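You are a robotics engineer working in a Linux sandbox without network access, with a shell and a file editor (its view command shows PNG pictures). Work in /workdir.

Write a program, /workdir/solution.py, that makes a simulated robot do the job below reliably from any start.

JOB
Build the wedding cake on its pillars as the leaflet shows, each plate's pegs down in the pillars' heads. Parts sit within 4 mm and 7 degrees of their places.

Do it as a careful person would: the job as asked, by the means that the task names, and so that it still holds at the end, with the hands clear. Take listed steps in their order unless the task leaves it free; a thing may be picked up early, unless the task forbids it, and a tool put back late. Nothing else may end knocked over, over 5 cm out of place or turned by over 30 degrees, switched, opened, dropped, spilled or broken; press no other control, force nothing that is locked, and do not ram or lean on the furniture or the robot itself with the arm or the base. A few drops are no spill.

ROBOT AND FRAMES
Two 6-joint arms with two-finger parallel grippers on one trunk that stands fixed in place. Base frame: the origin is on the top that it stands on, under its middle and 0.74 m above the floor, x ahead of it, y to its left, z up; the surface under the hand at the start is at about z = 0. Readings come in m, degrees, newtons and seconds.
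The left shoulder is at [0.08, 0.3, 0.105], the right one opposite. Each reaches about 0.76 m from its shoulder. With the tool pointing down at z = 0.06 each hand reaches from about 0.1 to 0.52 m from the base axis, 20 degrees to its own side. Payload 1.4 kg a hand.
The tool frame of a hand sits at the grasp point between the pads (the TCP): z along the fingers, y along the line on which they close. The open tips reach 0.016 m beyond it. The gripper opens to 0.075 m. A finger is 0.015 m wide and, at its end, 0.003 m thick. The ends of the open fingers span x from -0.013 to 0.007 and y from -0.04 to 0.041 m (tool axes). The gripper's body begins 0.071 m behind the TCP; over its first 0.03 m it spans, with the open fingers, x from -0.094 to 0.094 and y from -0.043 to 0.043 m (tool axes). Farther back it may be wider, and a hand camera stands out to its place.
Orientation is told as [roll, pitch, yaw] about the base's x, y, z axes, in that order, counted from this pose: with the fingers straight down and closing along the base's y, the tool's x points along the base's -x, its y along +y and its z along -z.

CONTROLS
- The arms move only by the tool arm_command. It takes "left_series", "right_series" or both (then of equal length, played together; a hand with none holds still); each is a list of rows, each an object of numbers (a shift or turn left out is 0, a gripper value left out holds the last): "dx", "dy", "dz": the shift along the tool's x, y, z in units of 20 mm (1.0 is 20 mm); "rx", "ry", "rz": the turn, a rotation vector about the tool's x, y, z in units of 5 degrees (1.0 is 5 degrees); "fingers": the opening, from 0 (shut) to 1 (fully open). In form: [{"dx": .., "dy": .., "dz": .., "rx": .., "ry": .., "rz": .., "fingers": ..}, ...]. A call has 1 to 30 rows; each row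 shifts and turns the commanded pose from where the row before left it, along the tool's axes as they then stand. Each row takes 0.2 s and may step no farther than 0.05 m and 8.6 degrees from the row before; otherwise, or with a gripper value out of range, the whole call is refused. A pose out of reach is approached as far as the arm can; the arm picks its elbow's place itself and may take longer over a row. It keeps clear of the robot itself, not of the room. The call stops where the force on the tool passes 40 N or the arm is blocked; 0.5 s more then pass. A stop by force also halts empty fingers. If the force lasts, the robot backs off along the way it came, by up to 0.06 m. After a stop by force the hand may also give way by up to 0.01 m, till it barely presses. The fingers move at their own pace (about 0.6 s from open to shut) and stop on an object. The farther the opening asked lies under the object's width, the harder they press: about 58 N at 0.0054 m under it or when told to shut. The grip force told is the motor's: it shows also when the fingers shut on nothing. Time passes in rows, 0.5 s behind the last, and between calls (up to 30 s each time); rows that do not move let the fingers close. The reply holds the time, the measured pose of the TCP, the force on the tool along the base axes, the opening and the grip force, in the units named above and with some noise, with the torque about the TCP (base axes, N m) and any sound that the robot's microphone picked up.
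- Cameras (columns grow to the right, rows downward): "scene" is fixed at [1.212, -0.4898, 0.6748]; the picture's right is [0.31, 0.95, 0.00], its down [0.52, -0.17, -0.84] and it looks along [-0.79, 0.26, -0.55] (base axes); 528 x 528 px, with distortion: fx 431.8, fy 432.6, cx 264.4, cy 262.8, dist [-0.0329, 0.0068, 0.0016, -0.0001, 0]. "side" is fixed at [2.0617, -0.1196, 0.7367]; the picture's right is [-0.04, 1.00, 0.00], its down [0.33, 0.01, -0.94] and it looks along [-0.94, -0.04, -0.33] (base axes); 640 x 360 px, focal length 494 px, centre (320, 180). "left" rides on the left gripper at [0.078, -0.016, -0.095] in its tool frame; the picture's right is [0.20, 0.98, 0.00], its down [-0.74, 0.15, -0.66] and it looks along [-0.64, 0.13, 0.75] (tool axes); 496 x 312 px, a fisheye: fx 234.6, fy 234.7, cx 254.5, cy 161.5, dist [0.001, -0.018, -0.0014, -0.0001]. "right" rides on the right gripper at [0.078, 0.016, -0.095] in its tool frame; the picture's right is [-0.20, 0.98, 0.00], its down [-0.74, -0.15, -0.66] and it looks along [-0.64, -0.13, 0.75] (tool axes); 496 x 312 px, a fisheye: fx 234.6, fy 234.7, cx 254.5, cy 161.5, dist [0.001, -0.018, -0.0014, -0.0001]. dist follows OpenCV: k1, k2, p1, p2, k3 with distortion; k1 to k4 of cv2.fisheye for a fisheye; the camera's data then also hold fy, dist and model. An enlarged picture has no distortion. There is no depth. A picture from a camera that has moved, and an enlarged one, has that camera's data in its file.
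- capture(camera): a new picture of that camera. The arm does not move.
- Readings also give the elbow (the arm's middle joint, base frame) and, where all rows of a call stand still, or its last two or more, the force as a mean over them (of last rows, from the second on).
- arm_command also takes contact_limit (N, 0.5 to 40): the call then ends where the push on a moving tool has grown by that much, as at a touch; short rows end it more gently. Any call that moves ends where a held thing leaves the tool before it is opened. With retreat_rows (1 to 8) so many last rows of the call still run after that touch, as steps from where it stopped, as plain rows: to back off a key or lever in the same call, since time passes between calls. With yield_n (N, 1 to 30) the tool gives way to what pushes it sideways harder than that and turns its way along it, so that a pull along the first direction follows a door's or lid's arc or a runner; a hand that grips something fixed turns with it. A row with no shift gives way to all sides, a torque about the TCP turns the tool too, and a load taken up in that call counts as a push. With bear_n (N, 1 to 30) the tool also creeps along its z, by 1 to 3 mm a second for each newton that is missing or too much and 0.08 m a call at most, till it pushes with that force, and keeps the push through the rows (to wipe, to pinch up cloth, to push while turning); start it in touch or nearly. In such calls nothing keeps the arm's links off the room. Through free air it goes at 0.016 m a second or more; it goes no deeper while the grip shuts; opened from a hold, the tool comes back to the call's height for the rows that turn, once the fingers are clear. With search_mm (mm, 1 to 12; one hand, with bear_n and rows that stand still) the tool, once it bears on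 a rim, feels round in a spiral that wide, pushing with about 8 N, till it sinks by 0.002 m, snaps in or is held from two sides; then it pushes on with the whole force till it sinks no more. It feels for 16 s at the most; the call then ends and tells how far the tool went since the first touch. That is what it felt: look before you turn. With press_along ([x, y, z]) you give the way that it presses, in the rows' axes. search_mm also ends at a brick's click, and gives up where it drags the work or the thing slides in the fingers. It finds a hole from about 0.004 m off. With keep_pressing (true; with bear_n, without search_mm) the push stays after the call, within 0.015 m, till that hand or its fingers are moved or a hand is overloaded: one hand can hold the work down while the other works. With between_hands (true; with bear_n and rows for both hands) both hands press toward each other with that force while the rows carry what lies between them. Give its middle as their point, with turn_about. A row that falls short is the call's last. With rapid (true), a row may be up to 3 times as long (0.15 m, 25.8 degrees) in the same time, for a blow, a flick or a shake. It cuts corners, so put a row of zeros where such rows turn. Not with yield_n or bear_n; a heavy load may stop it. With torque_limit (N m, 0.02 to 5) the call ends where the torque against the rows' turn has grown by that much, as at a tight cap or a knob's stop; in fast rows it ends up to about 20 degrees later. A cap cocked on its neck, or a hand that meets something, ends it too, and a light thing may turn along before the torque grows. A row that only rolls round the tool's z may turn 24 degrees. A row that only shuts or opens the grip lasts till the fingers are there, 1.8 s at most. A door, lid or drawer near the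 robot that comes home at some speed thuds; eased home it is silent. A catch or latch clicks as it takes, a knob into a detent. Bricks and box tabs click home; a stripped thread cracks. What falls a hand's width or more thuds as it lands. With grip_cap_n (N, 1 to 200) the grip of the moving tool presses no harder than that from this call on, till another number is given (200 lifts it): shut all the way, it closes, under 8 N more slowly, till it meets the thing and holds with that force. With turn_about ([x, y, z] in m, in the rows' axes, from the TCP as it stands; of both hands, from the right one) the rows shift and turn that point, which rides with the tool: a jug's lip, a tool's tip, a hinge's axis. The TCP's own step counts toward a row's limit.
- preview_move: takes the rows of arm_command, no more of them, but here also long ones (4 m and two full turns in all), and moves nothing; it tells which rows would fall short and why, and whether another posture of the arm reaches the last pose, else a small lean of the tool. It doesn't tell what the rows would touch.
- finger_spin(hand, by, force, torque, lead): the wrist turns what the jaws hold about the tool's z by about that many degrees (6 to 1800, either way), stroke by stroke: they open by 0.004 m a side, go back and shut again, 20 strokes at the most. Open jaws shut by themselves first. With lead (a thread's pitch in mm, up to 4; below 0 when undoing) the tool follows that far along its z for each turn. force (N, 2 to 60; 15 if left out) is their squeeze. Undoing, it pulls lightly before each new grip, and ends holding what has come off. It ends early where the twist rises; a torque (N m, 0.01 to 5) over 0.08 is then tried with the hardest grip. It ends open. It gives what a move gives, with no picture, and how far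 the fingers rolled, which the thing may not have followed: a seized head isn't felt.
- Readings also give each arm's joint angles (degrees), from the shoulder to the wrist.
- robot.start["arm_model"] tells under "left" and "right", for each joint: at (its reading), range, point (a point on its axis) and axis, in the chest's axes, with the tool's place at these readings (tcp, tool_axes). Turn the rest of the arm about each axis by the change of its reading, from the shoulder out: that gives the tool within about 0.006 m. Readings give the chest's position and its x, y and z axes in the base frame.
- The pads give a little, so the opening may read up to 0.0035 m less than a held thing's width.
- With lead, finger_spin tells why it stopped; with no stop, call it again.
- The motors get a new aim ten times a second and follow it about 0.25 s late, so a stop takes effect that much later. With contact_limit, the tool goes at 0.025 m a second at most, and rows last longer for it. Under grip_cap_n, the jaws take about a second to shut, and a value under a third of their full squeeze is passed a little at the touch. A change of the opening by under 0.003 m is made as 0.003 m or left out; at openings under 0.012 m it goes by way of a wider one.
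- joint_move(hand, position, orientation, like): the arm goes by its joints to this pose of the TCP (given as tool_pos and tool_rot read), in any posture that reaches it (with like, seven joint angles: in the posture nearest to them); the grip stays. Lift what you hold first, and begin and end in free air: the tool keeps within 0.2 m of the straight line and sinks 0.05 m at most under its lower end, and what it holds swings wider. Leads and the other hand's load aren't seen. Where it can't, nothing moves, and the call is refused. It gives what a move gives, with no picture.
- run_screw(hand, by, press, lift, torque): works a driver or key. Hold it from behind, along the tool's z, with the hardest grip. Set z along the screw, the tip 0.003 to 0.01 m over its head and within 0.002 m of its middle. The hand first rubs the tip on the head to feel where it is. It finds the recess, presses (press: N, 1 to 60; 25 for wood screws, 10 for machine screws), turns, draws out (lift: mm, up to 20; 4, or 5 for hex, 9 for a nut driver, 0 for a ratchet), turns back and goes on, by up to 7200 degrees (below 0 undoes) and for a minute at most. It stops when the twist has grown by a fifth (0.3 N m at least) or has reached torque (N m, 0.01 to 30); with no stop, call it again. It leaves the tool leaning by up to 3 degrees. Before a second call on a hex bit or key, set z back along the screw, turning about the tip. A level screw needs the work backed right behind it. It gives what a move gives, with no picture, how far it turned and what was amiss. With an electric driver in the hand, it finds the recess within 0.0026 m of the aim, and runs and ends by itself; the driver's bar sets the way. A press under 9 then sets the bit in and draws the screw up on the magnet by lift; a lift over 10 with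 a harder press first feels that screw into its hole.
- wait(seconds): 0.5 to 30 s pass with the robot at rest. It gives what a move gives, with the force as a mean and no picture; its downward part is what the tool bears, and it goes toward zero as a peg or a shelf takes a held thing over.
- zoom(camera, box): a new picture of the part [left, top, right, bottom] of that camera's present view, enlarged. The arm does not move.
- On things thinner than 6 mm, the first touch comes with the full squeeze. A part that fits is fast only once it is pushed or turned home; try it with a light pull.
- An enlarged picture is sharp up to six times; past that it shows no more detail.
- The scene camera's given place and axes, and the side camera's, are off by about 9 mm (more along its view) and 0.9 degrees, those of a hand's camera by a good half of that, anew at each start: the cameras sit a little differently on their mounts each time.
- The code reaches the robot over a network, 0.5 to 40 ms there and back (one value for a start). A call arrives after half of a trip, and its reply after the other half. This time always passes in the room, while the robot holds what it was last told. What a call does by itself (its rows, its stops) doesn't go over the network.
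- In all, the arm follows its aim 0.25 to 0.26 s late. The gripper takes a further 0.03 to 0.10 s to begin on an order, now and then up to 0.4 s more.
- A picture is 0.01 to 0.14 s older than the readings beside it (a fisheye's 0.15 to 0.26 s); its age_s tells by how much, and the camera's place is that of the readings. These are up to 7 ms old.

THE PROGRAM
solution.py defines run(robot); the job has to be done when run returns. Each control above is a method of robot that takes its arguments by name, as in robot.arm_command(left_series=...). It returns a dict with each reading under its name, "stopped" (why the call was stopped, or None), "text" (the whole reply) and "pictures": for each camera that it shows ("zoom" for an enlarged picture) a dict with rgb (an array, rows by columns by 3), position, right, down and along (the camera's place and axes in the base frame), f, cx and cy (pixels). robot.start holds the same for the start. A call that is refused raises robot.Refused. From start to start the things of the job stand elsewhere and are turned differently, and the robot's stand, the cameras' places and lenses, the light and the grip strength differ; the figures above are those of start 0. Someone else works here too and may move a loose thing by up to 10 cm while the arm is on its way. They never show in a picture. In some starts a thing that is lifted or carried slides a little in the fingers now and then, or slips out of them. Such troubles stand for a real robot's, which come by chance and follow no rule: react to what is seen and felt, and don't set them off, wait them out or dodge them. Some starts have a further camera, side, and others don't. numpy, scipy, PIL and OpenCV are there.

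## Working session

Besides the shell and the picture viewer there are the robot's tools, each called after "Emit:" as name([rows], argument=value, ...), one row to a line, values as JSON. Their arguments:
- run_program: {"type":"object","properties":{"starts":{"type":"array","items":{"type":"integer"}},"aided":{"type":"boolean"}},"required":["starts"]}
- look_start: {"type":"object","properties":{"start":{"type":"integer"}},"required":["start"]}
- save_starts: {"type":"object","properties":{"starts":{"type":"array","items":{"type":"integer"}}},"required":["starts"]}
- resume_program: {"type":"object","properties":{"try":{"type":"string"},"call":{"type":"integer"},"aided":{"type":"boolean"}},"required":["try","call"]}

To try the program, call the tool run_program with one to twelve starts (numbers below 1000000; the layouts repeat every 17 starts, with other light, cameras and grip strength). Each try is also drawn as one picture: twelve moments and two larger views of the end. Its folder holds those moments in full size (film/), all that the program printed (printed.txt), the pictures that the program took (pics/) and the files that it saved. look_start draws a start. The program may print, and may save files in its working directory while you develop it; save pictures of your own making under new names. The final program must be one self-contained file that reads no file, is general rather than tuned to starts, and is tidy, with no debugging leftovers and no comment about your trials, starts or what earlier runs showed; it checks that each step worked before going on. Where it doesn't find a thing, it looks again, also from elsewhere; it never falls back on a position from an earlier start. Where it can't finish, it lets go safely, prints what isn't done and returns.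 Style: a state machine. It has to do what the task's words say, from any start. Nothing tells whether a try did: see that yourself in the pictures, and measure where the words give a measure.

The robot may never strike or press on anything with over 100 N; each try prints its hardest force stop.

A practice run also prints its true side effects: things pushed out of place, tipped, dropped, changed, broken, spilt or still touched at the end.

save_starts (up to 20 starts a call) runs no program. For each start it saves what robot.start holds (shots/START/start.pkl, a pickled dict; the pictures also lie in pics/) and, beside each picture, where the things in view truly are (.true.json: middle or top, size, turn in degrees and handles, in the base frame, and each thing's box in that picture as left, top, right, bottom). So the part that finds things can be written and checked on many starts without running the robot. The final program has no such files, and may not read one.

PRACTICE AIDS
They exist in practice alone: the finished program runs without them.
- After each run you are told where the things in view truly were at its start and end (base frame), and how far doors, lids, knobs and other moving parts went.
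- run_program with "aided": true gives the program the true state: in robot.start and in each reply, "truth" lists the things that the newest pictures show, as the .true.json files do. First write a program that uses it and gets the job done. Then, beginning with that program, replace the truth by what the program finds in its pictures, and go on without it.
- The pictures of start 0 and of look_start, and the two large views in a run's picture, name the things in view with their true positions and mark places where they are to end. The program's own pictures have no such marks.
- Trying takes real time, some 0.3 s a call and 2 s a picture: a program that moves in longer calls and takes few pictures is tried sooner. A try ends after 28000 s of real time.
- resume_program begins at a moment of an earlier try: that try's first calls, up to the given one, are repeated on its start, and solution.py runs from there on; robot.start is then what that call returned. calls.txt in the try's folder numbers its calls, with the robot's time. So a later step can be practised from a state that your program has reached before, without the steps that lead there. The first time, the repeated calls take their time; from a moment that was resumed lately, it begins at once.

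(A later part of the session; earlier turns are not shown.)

```bash
cd /workdir; cat src/c_things.py src/d_vision.py
```

```text
# ---------------------------------------------------------------- the kinds of things

SOCKET_BORE, SOCKET_RING = 5.6 * MM, 8.7 * MM
PEG_LENGTH = 22 * MM
THIRDS = radial(np.radians([90, 210, 330]))


class Hold(namedtuple("Hold", "height depth width opening force headings tilts spins",
                      defaults=([0.0], np.arange(20, 71, 10) * DEG, np.arange(0, 360, 10) * DEG))):
    """A way to grip a thing at a height on its axis, which comes to lie `depth` before the TCP.
    The spins are turns about that axis after which the thing ends up the same in the fingers."""

    def grip(self, heading, tilt, roll=0.0):
        """The tool's pose in the thing's frame."""
        return frame(self.height * Z) @ pointing(heading, tilt, roll) @ frame(-self.depth * Z)


ACROSS = np.r_[90:45:-5, -70, -90] * DEG    # the tilts of a fingertip grip, which takes a lying part off the table


class Tier:
    """A cake on its plate. The origin is below the middle, on the level that the tier stands on."""

    symmetry, depth = 120 * DEG, 11 * MM

    def __init__(self, name, radius, height, ribbon, plate, under, deck, sockets, pegs):
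        self.name, self.radius, self.height, self.ribbon = name, radius, height, ribbon
        self.plate, self.under, self.deck, self.sockets, self.pegs = plate, under, deck, sockets, pegs
        self.body = [post(radius, deck, height), post(plate, under, deck)]
        self.feet = [post(5 * MM, 0, under, peg) for peg in pegs]
        self.middle, self.reach = height / 2 * Z, plate + 15 * MM
        self.hold = Hold((under + deck) / 2, radius + 18.5 * MM, deck - under, 24 * MM, 200)
        self.likeness = self.symmetry if len(sockets) > 1 else self.symmetry / 2    # as seen from above

    def outline(self, eye):
        """The edges that look the same however the tier is turned."""
        sketch = Sketch(eye)
        count = int(1500 * self.radius) + 40
        sketch.circle(self.ribbon * Z, self.radius + 0.3 * MM, count, WARMER, on_wall=True)
        sketch.rim(self.height * Z, self.radius, 5 * MM, 1, count)
        sketch.flanks((self.ribbon + 2 * MM) * Z, self.height - self.ribbon - 7 * MM, self.radius, 8)
        sketch.rim(self.deck * Z, self.plate, 1 * MM, 1, count)
        sketch.rim(self.under * Z, self.plate, 1 * MM, -1, count)
        return sketch.edges([post(self.radius - 2 * MM, self.deck, self.height - 2 * MM),
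                             post(self.radius + 4 * MM, self.deck, self.deck + 5 * MM)])

    def peg_edges(self, eye):
        sketch = Sketch(eye)
        for peg in self.pegs:
            sketch.flanks(peg + 4 * MM * Z, self.under - 4.5 * MM, 4.35 * MM, 6)
            sketch.dome(peg + 4 * MM * Z, 4.35 * MM, 12)
        return sketch.edges([self.body[1]])

    def edges(self, eye):
        """The outline, and what tells how the tier is turned: its sockets, its garland and its pegs."""
        sketch = Sketch(eye)
        for socket in self.sockets:
            sketch.circle(socket, SOCKET_BORE, 20, LIGHTER)
            sketch.circle(socket, SOCKET_RING, 20, BLUER)
        angles = np.arange(61) * 6 * DEG
        heights = self.height - 8.2 * MM - 13.1 * MM * np.abs(np.sin(3 * angles))
        garland = (self.radius + 0.6 * MM) * radial(angles) + np.outer(heights, Z)
        sketch.wire(garland, 1.15 * MM, BLUER, sketch.facing(garland[1:], radial(angles[1:] - 3 * DEG)) > 0.3)
        return joined(self.outline(eye), sketch.edges(), self.peg_edges(eye))


class Part:
    """A small part on a peg. The origin is where it rests on a socket's rim."""

    symmetry, depth = None, PEG_LENGTH
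    feet = [post(5.2 * MM, -PEG_LENGTH, 0)]

    def __init__(self, name, height, body, core, holds, lean, rise):
        """A fallen part lies with its axis `lean` off the upright and its middle `rise` above the ground."""
        self.name, self.height, self.body, self.core, self.holds = name, height, body, core, holds
        self.middle, self.reach = (height - PEG_LENGTH) / 2 * Z, height / 2 + 22 * MM
        self.fallen = frame(rise * Z) @ turn(X, lean) @ frame(-self.middle)

    def edges(self, eye):
        sketch = Sketch(eye)
        sketch.flanks(-16 * MM * Z, 15 * MM, 5.05 * MM, 10)
        sketch.flanks(-21.5 * MM * Z, 5.5 * MM, 5.05 * MM, 5, foot_radius=2.1 * MM)
        self.draw(sketch)
        return sketch.edges(self.core)

    outline = edges


class Pillar(Part):
    def __init__(self, name, height):
        core = [post(8.5 * MM, 0, height - 4 * MM), post(11 * MM, 0.5 * MM, 4 * MM),
                post(11 * MM, height - 8 * MM, height - 4.5 * MM)]
        body = [post(9.5 * MM, 0, height), post(12 * MM, 0, 5 * MM), post(12 * MM, height - 7 * MM, height)]
        holds = [Hold(height - 8 * MM, 0, 24 * MM, 38 * MM, 20),
                 Hold(height - 5 * MM, 8 * MM, 24 * MM, 38 * MM, 30, tilts=ACROSS)]
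        super().__init__(name, height, body, core, holds, 90 * DEG, 12 * MM)

    def draw(self, sketch):
        top = self.height
        sketch.flanks(9 * MM * Z, top - 21 * MM, 8.9 * MM, 16, foot_radius=9.35 * MM)
        for height, radius, colour in ((2.3 * MM, 12.15 * MM, WARMER), (4.7 * MM, 11.45 * MM, -WARMER),
                                       (top - 6.2 * MM, 12.15 * MM, WARMER), (top - 4.2 * MM, 11.95 * MM, -WARMER)):
            sketch.circle(height * Z, radius, 32, colour, on_wall=True)
        sketch.circle(top * Z, 12 * MM, 40, ANY)
        sketch.circle(top * Z, 8.1 * MM, 24, ANY)
        sketch.rim(0 * Z, 11.85 * MM, 0.3 * MM, -1, 40)


class Posy(Part):
    def __init__(self):
        body = [post(11 * MM, 0, 18 * MM), post(22 * MM, 18 * MM, 39 * MM)]
        core = [post(10 * MM, 0.5 * MM, 12 * MM), post(19 * MM, 19 * MM, 30 * MM)]
        holds = [Hold(31 * MM, 0, 44 * MM, 58 * MM, 10), Hold(31 * MM, 4 * MM, 44 * MM, 58 * MM, 10, tilts=ACROSS)]
        super().__init__("rose posy", 39 * MM, body, core, holds, 68 * DEG, 13 * MM)

    def draw(self, sketch):
        sketch.flanks(1 * MM * Z, 9 * MM, 11 * MM, 8)
        sketch.rim(0 * Z, 11 * MM, 0.4 * MM, -1, 48)


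class Heart(Part):
    """It is held by the faces of its wire, which turn it to lie flat between the fingers, or else by its foot."""

    symmetry = 180 * DEG

    def __init__(self):
        body = [post(11 * MM, 0, 12 * MM), slab(np.array([-25, -2.5, 24]) * MM, np.array([25, 2.5, 55]) * MM)]
        holds = [Hold(36 * MM, 0, 5 * MM, 44 * MM, 20, np.radians([0, 180]), np.arange(25, 86, 10) * DEG,
                      np.arange(-20, 21, 5) * DEG),
                 Hold(6 * MM, 8 * MM, 22 * MM, 36 * MM, 30, np.radians([75, 90, 105, 255, 270, 285]),
                      ACROSS[abs(ACROSS) > 58 * DEG], np.zeros(1))]
        super().__init__("heart topper", 55 * MM, body, [post(10 * MM, 0.5 * MM, 11 * MM)], holds, 90 * DEG, 11 * MM)

    def draw(self, sketch):
        sketch.flanks(1 * MM * Z, 9 * MM, 11 * MM, 8)
        sketch.rim(0 * Z, 11 * MM, 0.3 * MM, -1, 48)
        sketch.rim(12 * MM * Z, 11 * MM, 1.5 * MM, 1, 48)
        t = np.linspace(0.35, np.pi - 0.55, 19)
        height = 34.8 + 1.39 * (13 * np.cos(t) - 5 * np.cos(2 * t) - 2 * np.cos(3 * t) - np.cos(4 * t))
        for side in (-1, 1):
            sketch.wire(np.c_[side * 22.6 * np.sin(t) ** 3, 0 * t, height] * MM, 2.4 * MM)


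class Block:
    """A wooden block with holes that the parts stand in."""

    likeness, height, feet = 360 * DEG, 31 * MM, []

    def __init__(self, name, length, width, parts):
        self.name, self.parts = name, [kind for kind, _, _ in parts]
        self.sockets = np.array([[x * MM, y * MM, self.height] for _, x, y in parts])
        self.body = [slab([-length / 2, -width / 2, 0], [length / 2, width / 2, self.height])]
        self.middle, self.reach = 35 * MM * Z, np.hypot(length, width) / 2 + 15 * MM

    def outline(self, eye):
        sketch = Sketch(eye)
        sketch.box(self.body[0], 3 * MM, -WARMER)
        return sketch.edges()

    def edges(self, eye):
        sketch = Sketch(eye)
        sketch.box(self.body[0], 3 * MM, -WARMER, creases=True)
        for socket in self.sockets:
            sketch.circle(socket, 6.2 * MM, 14, LIGHTER)
        return sketch.edges()


class Leaflet:
    """A board that leans back from its lower edge."""

    name, likeness, feet, sockets = "leaflet", 360 * DEG, [], []
    middle, reach = np.array([0, -0.02, 0.133]), 0.28
    body = [slab([-0.21, 0, -0.002], [0.21, 0.301, 0]).moved(frame([0, -0.0965, 0.003]) @ turn(X, 60 * DEG))]

    def edges(self, eye):
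        sketch = Sketch(eye)
        if sketch.facing(self.middle, self.body[0].pose[:3, 2]) > 0.4:
            sketch.box(self.body[0], 8 * MM, -LIGHTER)
        return sketch.edges()

    outline = edges


BOTTOM = Tier("bottom tier", 100 * MM, 72 * MM, 28.4 * MM, 122 * MM, 0.0, 10 * MM,
              np.r_[55 * THIRDS + 72 * Z, [72 * Z]] * MM, np.zeros((0, 3)))
MIDDLE = Tier("middle tier", 68 * MM, 67 * MM, 33.4 * MM, 86 * MM, 11 * MM, 17 * MM,
              (34 * THIRDS + 67 * Z) * MM, 55 * MM * THIRDS)
TOP = Tier("top tier", 40 * MM, 62 * MM, 33.6 * MM, 58 * MM, 11 * MM, 17 * MM,
           np.array([62 * MM * Z]), 34 * MM * THIRDS)
TALL, SHORT, POSY, HEART = Pillar("tall pillar", 56 * MM), Pillar("short pillar", 40 * MM), Posy(), Heart()
PILLAR_BLOCK = Block("pillar block", 160 * MM, 100 * MM,
                     [(kind, x, y) for kind, y in ((TALL, 30), (SHORT, -30)) for x in (-60, 0, 60)])
TRIMMINGS_BLOCK = Block("trimmings block", 140 * MM, 50 * MM, [(POSY, -45, 0), (HEART, 45, 0)])
LEAFLET = Leaflet()


# ---------------------------------------------------------------- finding shapes in pictures

class View:
    """An enlarged picture, its camera's pose, and the solids that may stand before a thing in it."""

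    def __init__(self, picture, pose):
        self.image = picture["rgb"].astype(np.float32)
        self.blank = cv2.erode(self.image.mean(2), np.ones((9, 9), np.uint8)) > 245      # overexposed all round
        self.focal = picture["f"]
        self.centre = np.array([picture["cx"], picture["cy"]]) - 0.5
        self.pose = pose
        self.arms, self.solids = [], []

    def local(self, points):
        return (points - origin(self.pose)) @ self.pose[:3, :3]

    def project(self, points):
        local = self.local(points)
        return self.centre + self.focal * local[..., :2] / np.maximum(local[..., 2:], 1 * MM)

    def pixel_size(self, point):
        return norm(self.local(point)) / self.focal

    def trace(self, edges, pose):
        """Where the edge samples fall in the picture, and their unit normals there."""
        pixels, along, across = (self.project(apply(pose, edges.points + 1e-4 * step))
                                 for step in (0, edges.tangents, edges.normals))
        normals = unit((along - pixels)[..., ::-1] * [1, -1])
        return pixels, normals * np.sign((normals * (across - pixels)).sum(-1, keepdims=True))

    def shows(self, points):
        """Which points lie in the picture with nothing in front of them."""
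        pixels = self.project(points)
        shown = ((pixels > 3) & (pixels < np.array(self.image.shape[1::-1]) - 4)).all(1)
        shown &= self.local(points)[:, 2] > 20 * MM
        shown[shown] = ~self.blank[tuple(pixels[shown, ::-1].round().astype(int).T)]
        for solid in self.solids:
            shown &= ~solid.hides(points, origin(self.pose))
        return shown

    def facing(self, shape, pose):
        """The edge samples that a shape turns to the camera."""
        return shape(origin(inv(pose) @ self.pose))

    def visible(self, shape, pose):
        edges = self.facing(shape, pose)
        shown = self.shows(apply(pose, edges.points))
        return Edges(*(part[shown] for part in edges))

    def slopes(self, sigma):
        smooth = cv2.GaussianBlur(self.image, (0, 0), sigma)
        return [cv2.Sobel(smooth, -1, *order) * (sigma / 8) for order in ((1, 0), (0, 1))]

    def nearest_edges(self, pixels, normals, colours, reach):
        """Searches along each normal; gives the offset of the best edge and its contrast."""
        steps = np.arange(-reach - 3, reach + 3.01, 0.5)
        lines = pixels[:, None] + steps[:, None] * normals[:, None]
        aside = (normals[:, ::-1] * [1, -1])[:, None]
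        profile = sum(cv2.remap(self.image, (lines + k * aside).astype(np.float32), None, cv2.INTER_LINEAR,
                                borderMode=cv2.BORDER_REPLICATE) for k in (-1, 0, 1)) / 3
        slope = contrast(2 * gaussian_filter1d(profile, 1.6, axis=1, order=1), colours[:, None])[:, 5:-5]
        left, mid, right, steps = slope[:, :-2], slope[:, 1:-1], slope[:, 2:], steps[6:-6]
        merit = np.where((mid >= left) & (mid > right), mid * np.exp(-0.8 * (steps / reach) ** 2), -1)
        best = np.arange(len(merit)), merit.argmax(1)
        bend = np.minimum(left[best] - 2 * mid[best] + right[best], -1e-6)
        return steps[best[1]] + np.clip(0.25 * (left[best] - right[best]) / bend, -0.5, 0.5), merit[best]


def contrast(gradient, colours):
    return np.where(colours.any(-1), (gradient * colours).sum(-1), norm(gradient) / 1.7)


def sweep(view, slopes, edges, pose, shifts):
    """Scores the edges at the pose and at each of these shifts of it."""
    if len(edges.points) < 10:
        return np.full(len(shifts), -1.0)
    edges = Edges(*(part[::len(part) // 150 + 1] for part in edges))
    normals = view.trace(edges, pose)[1].astype(np.float32)
    pixels = view.project(apply(pose, edges.points) + shifts[:, None]).astype(np.float32)
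    gx, gy = (cv2.remap(slope, pixels, None, cv2.INTER_LINEAR) for slope in slopes)
    nx, ny = normals[:, :1], normals[:, 1:]
    value = contrast(gx * nx + gy * ny, edges.colours.astype(np.float32)) - norm(gx * ny - gy * nx) / 1.7
    return np.tanh(value / 6).mean(1)


def search(view, edges_at, poses, shifts, step, count=1):
    """The best of the poses, each tried with each shift; those given lie well apart."""
    slopes = view.slopes(max(0.7 * step / view.pixel_size(origin(poses).mean(0)), 0.8))
    scores = np.concatenate([sweep(view, slopes, edges_at(pose), pose, shifts) for pose in poses])
    places = (origin(poses)[:, None] + shifts).reshape(-1, 3)
    best = []
    for _ in range(count):
        i = scores.argmax()
        best.append(frame(places[i], poses[i // len(shifts), :3, :3]))
        scores[norm(places - places[i]) < 3 * step] = -1
    return best


def lattice(span, step, *directions):
    """Shifts of up to `span` along the directions."""
    return grid(*[np.arange(-span, span + step / 2, step)] * len(directions)).T @ np.array(directions)


class Fit(namedtuple("Fit", "pose information support count shown")):
    """`count` edge samples of a shape were in view, the share `shown` of all; the share `support` of them was found."""

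    def sure(self, support=0.45):
        return self.support > support and self.count > 12

    @property
    def merit(self):
        return self.support * min(self.shown / 0.6, self.count / 40, 1)


def fit(view, shape, pose, spread, reaches=(16, 10, 6, 4, 3, 2)):
    """Draws the shape onto the edges in the view; `spread` tells how far each freedom of its frame may stray."""
    prior, stiffness = pose, np.diag(np.asarray(spread, float) ** -2)
    for reach in reaches:
        edges = view.visible(shape, pose)
        if not len(edges.points):
            return Fit(pose, 0 * stiffness, 0, 0, 0)
        pixels, normals = view.trace(edges, pose)
        offset, strength = view.nearest_edges(pixels, normals, edges.colours, reach)
        local = view.local(apply(pose, edges.points))
        push = np.c_[normals, -(normals * local[:, :2]).sum(1) / local[:, 2]] * view.focal / local[:, 2:]
        push = push @ (inv(pose) @ view.pose)[:3, :3].T
        slope, offset = np.c_[np.cross(edges.points, push), push][strength > 2], offset[strength > 2]
        strayed, step = untwist(inv(prior) @ pose), np.zeros(6)
        for scale in np.geomspace(reach / 2, reach / 5, 5):
            weight = 1 / (1 + ((offset - slope @ step) / scale) ** 2) / (reach / 2) ** 2
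            information = slope.T @ (weight[:, None] * slope)
            step = np.linalg.solve(information + stiffness, slope.T @ (weight * offset) - stiffness @ strayed)
        pose = pose @ twist(step)
    count = len(edges.points)
    return Fit(pose, information, (np.abs(offset - slope @ step) < 0.8).sum() / count, count,
               count / max(len(view.facing(shape, pose).points), count))


def best_fit(view, shape, starts, spread):
    """Fits from one start after another until the match is good."""
    fits = []
    for start in starts:
        fits.append(fit(view, shape, start, spread))
        if fits[-1].support < 0.65:
            fits.append(fit(view, shape, fits[-1].pose, spread, (28, 20, 14, 10, 6, 4, 3, 2)))
        if fits[-1].support > 0.65:
            break
    return max(fits, key=lambda found: found.support)
```

```bash
cd /workdir; cat src/e_arm.py src/f_eyes.py src/g_world.py
```

```text
# ---------------------------------------------------------------- calibration

Sighting = namedtuple("Sighting", "joints camera seen target of_fingers weight")


def weight_of(found, floor):
    """Turns a fit's misfit into standard deviations; `floor` is the least error of its position."""
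    covariance = inv(found.information + np.eye(6)) + np.diag([0.1 * DEG] * 3 + [floor] * 3) ** 2
    return np.linalg.cholesky(inv(covariance)).T


class Calibration:
    """The errors of an arm's readings: of its camera's mount, its foot, and its joints' zeros and sag."""

    MOUNT, FOOT, OFFSET, SAG = (slice(6 * i, 6 * i + 6) for i in range(4))
    SPREAD = np.r_[[0.008] * 3, [0.004] * 3, [0.015] * 6, [0.04] * 6, 1e-6, 0.001, 0.001, 0.005, 0.007, 1e-6]

    def __init__(self, kinematics):
        self.kinematics = kinematics
        self.errors = np.zeros(24)
        self.sightings = []

    @property
    def base(self):
        return frame(self.kinematics.foot) @ twist(self.errors[self.FOOT]) @ frame(-self.kinematics.foot)

    def bend(self, q):
        return self.errors[self.OFFSET] + self.errors[self.SAG] * self.kinematics.gravity(q)

    def tool(self, q):
        """The true poses of the tool at these joint readings."""
        return self.base @ self.kinematics.forward(q + self.bend(q))

    def joints(self, pose):
        """The joint readings at which the tool truly has these poses; NaN where it is out of reach."""
        q = self.kinematics.inverse(inv(self.base) @ pose)
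        known = np.nan_to_num(q)
        return q - self.bend(known - self.bend(known))

    def spheres(self, q):
        centres, radii = self.kinematics.spheres(q + self.bend(q))
        return apply(self.base, centres), radii

    def camera(self, stated, q):
        return self.tool(q) @ inv(self.kinematics.forward(q)) @ stated @ twist(self.errors[self.MOUNT])

    def add(self, view, found, target=None):
        """Notes how a thing with a known pose, or else the hand's own fingers, appeared in a view."""
        fingers = target is None
        self.sightings.append(Sighting(view.joints, view.stated, inv(view.pose) @ found.pose,
                                       np.eye(4) if fingers else target, fingers,
                                       weight_of(found, 0.1 * MM if fingers else 0.5 * MM)))
        noted = Sighting(*map(np.array, zip(*self.sightings)))

        def misfits(errors):
            self.errors = errors
            targets = np.where(noted.of_fingers[:, None, None], self.tool(noted.joints), noted.target)
            misses = untwist(inv(self.camera(noted.camera, noted.joints) @ noted.seen) @ targets)
            return np.r_[(noted.weight @ misses[..., None]).ravel(), errors / self.SPREAD]

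        self.errors = least_squares(misfits, self.errors, loss="soft_l1", f_scale=2, ftol=1e-4, x_scale=self.SPREAD).x


# ---------------------------------------------------------------- moving an arm

class Link:
    """Calls the robot and keeps its latest readings."""

    def __init__(self, robot):
        self.robot, self.reply = robot, robot.start

    def call(self, control, **arguments):
        try:
            self.reply = {**self.reply, **getattr(self.robot, control)(**arguments)}
        except self.robot.Refused as refusal:
            raise Trouble(f"{control} was refused: {refusal}") from None
        return self.reply


class Arm:
    """Moves one arm. The poses given to it are true ones; it keeps track of the commanded pose."""

    def __init__(self, link, side):
        start = link.robot.start
        self.link, self.side = link, side
        self.kinematics = Kinematics(start["arm_model"][side], np.array(start["chest position"]))
        self.calibration = Calibration(self.kinematics)
        self.command, self.wide = self.reading, FULL_OPENING
        self.mount = inv(self.reading) @ stated_pose(start["pictures"][side])

    @property
    def reading(self):
        angles = Rotation.from_euler("xyz", self.link.reply[self.side + "_tool_rot"], degrees=True)
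        return frame(self.link.reply[self.side + "_tool_pos"], angles.as_matrix()) @ turn(Y, np.pi)

    @property
    def joints(self):
        return self.kinematics.inverse(self.reading)

    @property
    def pose(self):
        return self.calibration.tool(self.joints)

    @property
    def opening(self):
        return self.link.reply[self.side + "_grip_width"]

    def holds(self, width=None):
        """Whether the shut fingers have met something, of this width if one is given."""
        return self.opening > 1 * MM and (width is None or -6 * MM < self.opening - width < 4 * MM)

    def hand_solids(self):
        pose = self.pose
        return [solid.moved(pose) for solid in finger_solids(self.opening) + [RAIL]]

    def solids(self):
        return self.hand_solids() + [Balls(*self.calibration.spheres(self.joints)), self.kinematics.turret]

    def slack(self, poses):
        return self.kinematics.slack(self.calibration.joints(poses))

    def reading_for(self, pose):
        if self.slack(pose) < -3 * DEG:
            raise Trouble(f"a pose is out of the {self.side} arm's reach")
        return self.kinematics.forward(self.calibration.joints(pose))

    def play(self, commands, opening=None, **options):
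        """Runs through commanded poses, one row each."""
        for first in range(0, len(commands), 30):
            rows = []
            for pose in commands[first:first + 30]:
                step = untwist(inv(self.command) @ pose)
                values = np.r_[step[:3] / (5 * DEG), step[3:] / (20 * MM)]
                rows.append(dict(zip(("rx", "ry", "rz", "dx", "dy", "dz"), map(float, values))))
                self.command = pose
            if opening is not None:
                rows[0]["fingers"] = float(min(opening / FULL_OPENING, 1))
                self.wide = opening or self.wide
            reply = self.link.call("arm_command", **{self.side + "_series": rows}, **options)
            if reply["stopped"] or "out of reach" in reply["text"]:
                self.link.call("wait", seconds=0.5)
                self.command = self.reading
                raise Trouble(f"the {self.side} arm stopped: {reply['stopped'] or 'out of reach'}")

    def rest(self, rows=1, opening=None, **options):
        self.play([self.command] * rows, opening, **options)

    def line(self, command, pace, **options):
        """Goes straight to a commanded pose, by at most `pace` metres a row."""
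        step = untwist(inv(self.command) @ command)
        count = rows_for(step[None], pace)
        self.play([self.command @ twist(step * (i + 1) / count) for i in range(count)], **options)

    def swing(self, stops, pace, **options):
        """Goes through sets of joint angles, with all joints turning evenly between them."""
        commands = []
        for start, end in zip([self.kinematics.inverse(self.command), *stops], stops):
            path = self.kinematics.forward(np.linspace(start, end, 41))
            count = rows_for(untwist(inv(path[:-1]) @ path[1:]), pace)
            commands += list(self.kinematics.forward(np.linspace(start, end, count + 1)[1:]))
        self.play(commands, **options)

    def shift(self, pose, pace=10 * MM, **options):
        """Goes straight to a pose, keeping the command's lead over the joints' friction."""
        self.line(self.command @ inv(self.reading) @ self.reading_for(pose), pace, **options)

    def settle(self, pose, tries=4, tolerance=0.6 * MM):
        """Trims the command until the tool rests at the pose."""
        wanted = self.reading_for(pose)
        for _ in range(tries):
            miss = untwist(inv(self.reading) @ wanted)
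            if norm(miss[3:]) < tolerance and norm(miss[:3]) < 0.7 * DEG:
                break
            self.line(self.command @ twist(miss * np.repeat([0.7, 0.9], 3)), 10 * MM)

    def approach(self, poses):
        """Goes through the poses, trimming at each, and comes to rest at the last."""
        for pose in poses:
            self.shift(pose, 8 * MM)
            self.settle(pose, tries=1)
        self.settle(poses[-1], tries=2)

    def lower(self, poses):
        """Lets a load down through the poses, and stops before it would be pressed on anything."""
        for pose in poses:
            self.shift(pose, 5 * MM)
            if origin(self.pose)[2] - origin(pose)[2] > 4.5 * MM:
                raise Trouble("the peg does not go in")
            self.settle(pose, tries=1)

    def land(self, pose):
        """Feels for the table, glides just above it so as not to jam, and sets the fingertip down at the pose."""
        hovering = self.command
        self.shift(raised(self.pose, -10 * MM), 3 * MM)
        pose = raised(pose, origin(self.pose)[2] - origin(pose)[2])
        self.line(hovering, 5 * MM)
        self.approach(raised(backed(pose, np.array([20, 12, 4]) * MM), 2.5 * MM))
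        self.shift(raised(pose, -2.5 * MM), 3 * MM)
        self.shift(frame((origin(pose) - origin(self.pose)) * [1, 1, 0]) @ self.pose, 3 * MM)

    def open(self):
        """Opens the fingers as wide as they were before the grip."""
        self.rest(3, opening=self.wide)

    def relax(self):
        """Stops bearing a load that rests on something."""
        self.line(self.reading, 3 * MM)


def rows_for(steps, pace):
    most = max(norm(steps[:, 3:]).max() / pace, norm(steps[:, :3]).max() / min(5 * pace, 7 * DEG))
    return int(len(steps) * most) + 1


# ---------------------------------------------------------------- taking pictures

def stated_pose(picture):
    axes = Rotation.from_matrix(np.array([picture["right"], picture["down"], picture["along"]]).T)
    return frame(picture["position"], axes.as_matrix())


class Eyes:
    """Takes enlarged pictures with a hand's camera or, where no arm is given, with the scene camera."""

    def __init__(self, link, arms):
        self.link, self.arms = link, arms
        self.lenses = link.robot.start["pictures"]
        self.scene = stated_pose(self.lenses["scene"])

    def pose(self, arm):
        return arm.calibration.camera(arm.reading @ arm.mount, arm.joints) if arm else self.scene

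    def box(self, lens, middle, radius):
        """The part of a camera's whole picture that shows a ball, given in the camera's frame."""
        sideways = np.linalg.svd(middle[None])[2][1:]
        rays = middle + radius * radial(np.arange(12) * np.pi / 6)[:, :2] @ sideways
        angles = np.arctan2(norm(rays[:, :2]), rays[:, 2])
        spans = angles if lens.get("model") == "fisheye" else np.tan(np.minimum(angles, 1.4))
        pixels = [lens["cx"], lens["cy"]] + lens["f"] * unit(rays[:, :2]) * spans[:, None]
        size = np.array(lens["rgb"].shape[1::-1])
        low = np.clip(pixels.min(0), 0, size - 24)
        return [int(v) for v in (*low, *np.clip(pixels.max(0), low + 24, size))]

    def look(self, arm, centre, radius):
        camera = arm.side if arm else "scene"
        box = self.box(self.lenses[camera], origin(inv(self.pose(arm)) @ frame(centre)), radius)
        picture = self.link.call("zoom", camera=camera, box=box)["pictures"]["zoom"]
        stated = stated_pose(picture)
        if arm:
            view = View(picture, arm.calibration.camera(stated, arm.joints))
            view.stated, view.joints = stated, arm.joints
        else:
            view = View(picture, self.scene @ inv(stated_pose(self.lenses["scene"])) @ stated)
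        for other in self.arms:
            view.arms += [solid.grown(0.7 * MM) for solid in other.hand_solids()] if other is arm else other.solids()
        view.solids = view.arms
        return view


# ---------------------------------------------------------------- what is where

class Thing:
    """A thing of the job. It rests by itself or goes along with its carrier, a thing or an arm."""

    def __init__(self, kind, carrier=None, local=None):
        self.kind, self.carrier, self.local = kind, carrier, local
        self.lost_at = None

    @property
    def pose(self):
        return self.local if self.carrier is None else self.carrier.pose @ self.local

    @property
    def middle(self):
        return origin(self.pose @ frame(self.kind.middle))

    @property
    def root(self):
        return self.carrier.root if isinstance(self.carrier, Thing) else self

    @property
    def lost(self):
        return self.lost_at is not None

    def put(self, pose, carrier=None):
        self.carrier, self.local = carrier, pose if carrier is None else inv(carrier.pose) @ pose
        self.lost_at = None

    def lose(self):
        self.lost_at, self.carrier, self.local = self.middle, None, None

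    def solids(self):
        pose = self.pose
        return [solid.moved(pose) for solid in self.kind.body]


def grounded(view, pose):
    """The pose moved along the line of sight until it is on the table."""
    eye, at = origin(view.pose), origin(pose)
    return standing(eye + (at - eye) * eye[2] / (eye[2] - at[2]), yaw_of(pose))


def alike(pose, other, period):
    """The pose turned about its axis by whole periods, so as to be turned most like the other."""
    askew = yaw_of(other) - yaw_of(pose)
    return pose @ turn(Z, askew - wrap(askew, period))


FIRM = [0.005, 0.005, 0.1, 0.01, 0.01, 0.002]       # how far a fit may stray: for a thing that stands,
UPRIGHT = [0.01, 0.01, 0.1, 0.01, 0.01, 0.005]      # ... as a hand's camera sees it,
SEATED = [0.03, 0.03, 0.05, 0.003, 0.003, 0.003]    # for one that should sit in its place,
LOOSE = [0.05, 0.05, 0.1, 0.02, 0.02, 0.02]         # where its level is in doubt,
FALLEN = [0.2, 0.2, 0.2, 0.006, 0.006, 0.006]       # and where it may lie in any way


class World:
    """Keeps the poses of all things and finds them in pictures."""

    TABLE = slab([-2, -2, -1], [2, 2, 0])
    MAST = post(50 * MM, 0, 1)
    OVERVIEW = np.array([0.4, -0.22, 0.08]), 0.4
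    AREA = grid(np.arange(0.1, 0.8, 0.2), np.arange(-0.7, 0.3, 0.2), [0]).T

    def __init__(self, eyes):
        self.eyes = eyes
        self.leaflet = Thing(LEAFLET)
        self.tiers = [Thing(kind) for kind in (BOTTOM, MIDDLE, TOP)]
        blocks = [Thing(kind) for kind in (PILLAR_BLOCK, TRIMMINGS_BLOCK)]
        self.parts = [Thing(kind, block, frame(at)) for block in blocks
                      for kind, at in zip(block.kind.parts, block.kind.sockets)]
        self.standing = [self.leaflet] + self.tiers + blocks
        self.things = self.standing + self.parts
        self.ground = np.zeros((0, 2))      # points that things have stood on

    def known(self):
        return [thing for thing in self.things if thing.root.local is not None]

    def group(self, thing):
        """The thing and all that stands on it."""
        return [thing] + [member for other in self.things if other.carrier is thing for member in self.group(other)]

    def solids(self, without=()):
        return [solid for thing in self.known() if thing not in without for solid in thing.solids()]

    def stand(self, thing, pose):
        """Puts a thing on the table. Of the turns that look alike, it gets the one nearest to its
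        last, or at first to that of the bottom tier, whose front is taken from the leaflet."""
        models = [other.pose for other in (thing, self.tiers[0], self.leaflet) if other.local is not None]
        thing.put(standing(origin(pose) * [1, 1, 0], yaw_of(alike(pose, [*models, pose][0], thing.kind.likeness))))
        self.ground = np.concatenate([self.ground] + [solid.rims()[:, :2] for solid in thing.solids()])

    def on_table(self, points, margin=0.0):
        hull = ConvexHull(self.ground).equations
        return (points[..., :2] @ hull[:, :2].T + hull[:, 2]).max((-1, -2)) < margin

    def below(self, point):
        """Where something that falls from a point would strike first."""
        column = np.linspace(point, point * [1, 1, 0], 40)
        return column[(clearance(column[:, None], 0, [self.TABLE] + self.solids()) < 10 * MM).argmax()]

    def shape(self, thing):
        """The edges of a thing with all that stands on it."""
        def members(member, local):
            above = [members(other, local @ other.local) for other in self.things if other.carrier is member]
            return sum(above, [(member.kind, local)])

        group = members(thing, np.eye(4))

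        def shape(eye):
            sketch = Sketch(eye)
            for kind, local in group:
                edges = kind.edges(origin(inv(local) @ frame(eye)))
                points, keep = apply(local, edges.points), True
                for other, place in group:
                    for solid in other.body if place is not local else ():
                        keep &= ~solid.grown(-1 * MM).moved(place).hides(points, eye)
                sketch.add(points, *(np.array(edges[1:3]) @ local[:3, :3].T), edges.colours, keep)
            return sketch.edges()
        return shape

    def screened(self, view, thing):
        """The view, with all other things set to hide this one."""
        view.solids = view.arms + [solid.grown(-1 * MM) for solid in self.solids(self.group(thing))]
        return view

    def view(self, thing, arm, centre, radius):
        return self.screened(self.eyes.look(arm, centre, radius), thing)

    def unmoved(self, thing, view):
        """Whether a thing on the table shows in its place, or is too much hidden there to tell."""
        found = fit(self.screened(view, thing), self.shape(thing), thing.pose, FIRM, (4, 3, 2))
        off, askew = apart(grounded(view, found.pose), thing.pose)
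        return found.shown <= 0.3 or found.sure() and off < 7 * MM and askew < 3 * DEG

    def doubtful(self):
        """The things on the table that the scene camera does not show where they are thought to be."""
        view = self.eyes.look(None, *self.OVERVIEW)
        return [thing for thing in self.standing if thing.carrier is None and not thing.lost
                and (thing.local is None or not self.unmoved(thing, view))]

    def measure(self, thing, arm, span, spread, pose=None, turns=(0,), focus=None):
        """Looks for the thing within `span` of where it should be; gives the view and the fit."""
        pose = thing.pose if pose is None else pose
        centre, radius = focus or (origin(pose @ frame(thing.kind.middle)), thing.kind.reach)
        view, shape, step = self.view(thing, arm, centre, radius + span), self.shape(thing), max(span / 12, 1 * MM)
        shifts = lattice(span, step, *(view.pose[:3, :2].T if arm else (X, Y)))
        starts = search(view, lambda at: view.visible(shape, at), pose @ turn(Z, np.array(turns)), shifts, step, 3)
        return view, best_fit(view, shape, starts, spread)

    def best_match(self, thing, arm, span, spread, starts):
        """Measures a thing from one start, a pose and its turns, after another until the match is good."""
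        results, others = [], [self.MAST] + self.solids(self.group(thing))
        for pose, turns in starts:
            view, found = self.measure(thing, arm, span, spread, pose, turns)
            place = found.pose if isinstance(thing.kind, Part) else grounded(view, found.pose)
            core = thing.kind.body[0].grown(-8 * MM).moved(place)
            overlaps = clearance(np.r_[core.rims(), [origin(core.pose)]], 0, others) < -2 * MM
            results.append((view, found._replace(support=0) if overlaps else found))
            if results[-1][1].merit > 0.7:
                break
        return max(results, key=lambda result: result[1].merit)

    def find(self, thing, arm=None, near=None):
        """Searches all the table for a thing that stands, or a part of it; gives the view and the fit."""
        kind, step = thing.kind, min(thing.kind.reach / 10, 20 * MM)
        centre, radius = self.OVERVIEW if near is None else (near, 0.1)
        view = self.view(thing, arm, centre, radius + kind.reach)
        if isinstance(kind, Tier):
            yaws, turns = [0], np.arange(-60, 60, 4) * DEG
        else:
            yaws, turns = np.arange(0, 360, 15) * DEG, np.add.outer((0, 180), range(-12, 13, 3)).ravel() * DEG
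        poses = [standing(at, yaw) for at in (self.AREA if near is None else [near * [1, 1, 0]]) for yaw in yaws]
        places = search(view, lambda at: view.facing(kind.outline, at), np.array(poses), lattice(0.1, step, X, Y), step, 6)
        return self.best_match(thing, arm, 2 * step, LOOSE, [(place, turns) for place in places])

    def hunt(self, part, arm, near):
        """Searches round a point for a part that has fallen over or into some hole; gives the fit."""
        view = self.view(part, arm, near, 0.14)
        near, step, solids = near * [1, 1, 0], 4 * MM, [self.TABLE] + self.solids()
        bases = [thing for thing in self.known() if thing in self.standing[1:] and thing.root.carrier is None]
        levels = {0} | {round(solid.rims()[:, 2].max(), 3) for thing in bases for solid in thing.solids()}
        shifts = np.concatenate([lattice(0.12, step, X, Y) + level * Z for level in levels])
        shifts = shifts[np.abs(clearance((near + shifts)[:, None], 0, solids)) < 2 * MM]
        shifts = shifts[view.shows(near + shifts + 12 * MM * Z)]
        holes = [thing.pose @ frame(socket) for thing in bases for socket in thing.kind.sockets]
        starts = [(hole, np.arange(0, 180, 15) * DEG if part.kind.symmetry else (0,)) for hole in holes
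                  if norm(origin(hole)[:2] - near[:2]) < 50 * MM and clearance(origin(hole)[None] + 8 * MM * Z, 0, solids) > 0]
        poses = standing(near, np.arange(0, 360, 15) * DEG) @ part.kind.fallen
        places = search(view, lambda at: view.facing(part.kind.outline, at), poses, np.r_[[0 * Z], shifts], step, 4)
        return self.best_match(part, arm, 2 * step, FALLEN, starts + [(place, (0,)) for place in places])[1]

    def measure_held(self, thing, arm):
        """Looks for a thing in the arm's fingers, where it may have slid or swung."""
        view, shape, tool = self.view(thing, arm, thing.middle, thing.kind.reach + 10 * MM), self.shape(thing), arm.pose
        spread = np.multiply(LOOSE, [1, 1, 1 if isinstance(thing.kind, Tier) else 0.02, 1, 1, 1])
        found = fit(view, shape, thing.pose, spread)
        if found.support < 0.6:
            poses = tool @ turn(Y, np.arange(-40, 41, 4) * DEG) @ inv(tool) @ thing.pose
            start = search(view, lambda at: view.visible(shape, at), poses,
                           lattice(15 * MM, 1.5 * MM, tool[:3, 0], tool[:3, 2]), 1.5 * MM)[0]
            found = max(found, fit(view, shape, start, spread), key=lambda each: each.support)
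        return view, found

    @staticmethod
    def by_pegs(view, thing, pose):
        """Of the turns in which a tier looks the same from above, the one that suits its pegs."""
        if not isinstance(thing.kind, Tier) or thing.kind.likeness == thing.kind.symmetry:
            return pose
        turned = pose @ turn(Z, thing.kind.likeness)
        kept, other = (fit(view, thing.kind.peg_edges, each, np.multiply(SEATED, 0.2), (4, 3, 2)) for each in (pose, turned))
        return turned if other.sure() and other.support > kept.support + 0.2 else pose

    def level_scene_camera(self, sightings):
        """Corrects the scene camera's pose so that the tiers seen by it stand flat on the table."""
        stated = self.eyes.scene
        seen = inv(stated) @ np.array([found.pose for found in sightings])
        weights = np.array([weight_of(found, 0.5 * MM) for found in sightings])

        def misfits(values):
            x, y, yaw = values[6:].reshape(3, -1)
            misses = untwist(inv(stated @ twist(values[:6]) @ seen) @ standing(np.c_[x, y, 0 * x], yaw))
            return np.r_[(weights @ misses[..., None]).ravel(), values[:6] / np.repeat([0.015, 0.012], 3)]

        start = np.r_[np.zeros(6), origin(stated @ seen)[:, :2].T.ravel(), yaw_of(stated @ seen)]
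        self.eyes.scene = stated @ twist(least_squares(misfits, start, loss="soft_l1", x_scale=0.01).x[:6])
        return self.eyes.scene @ seen
```

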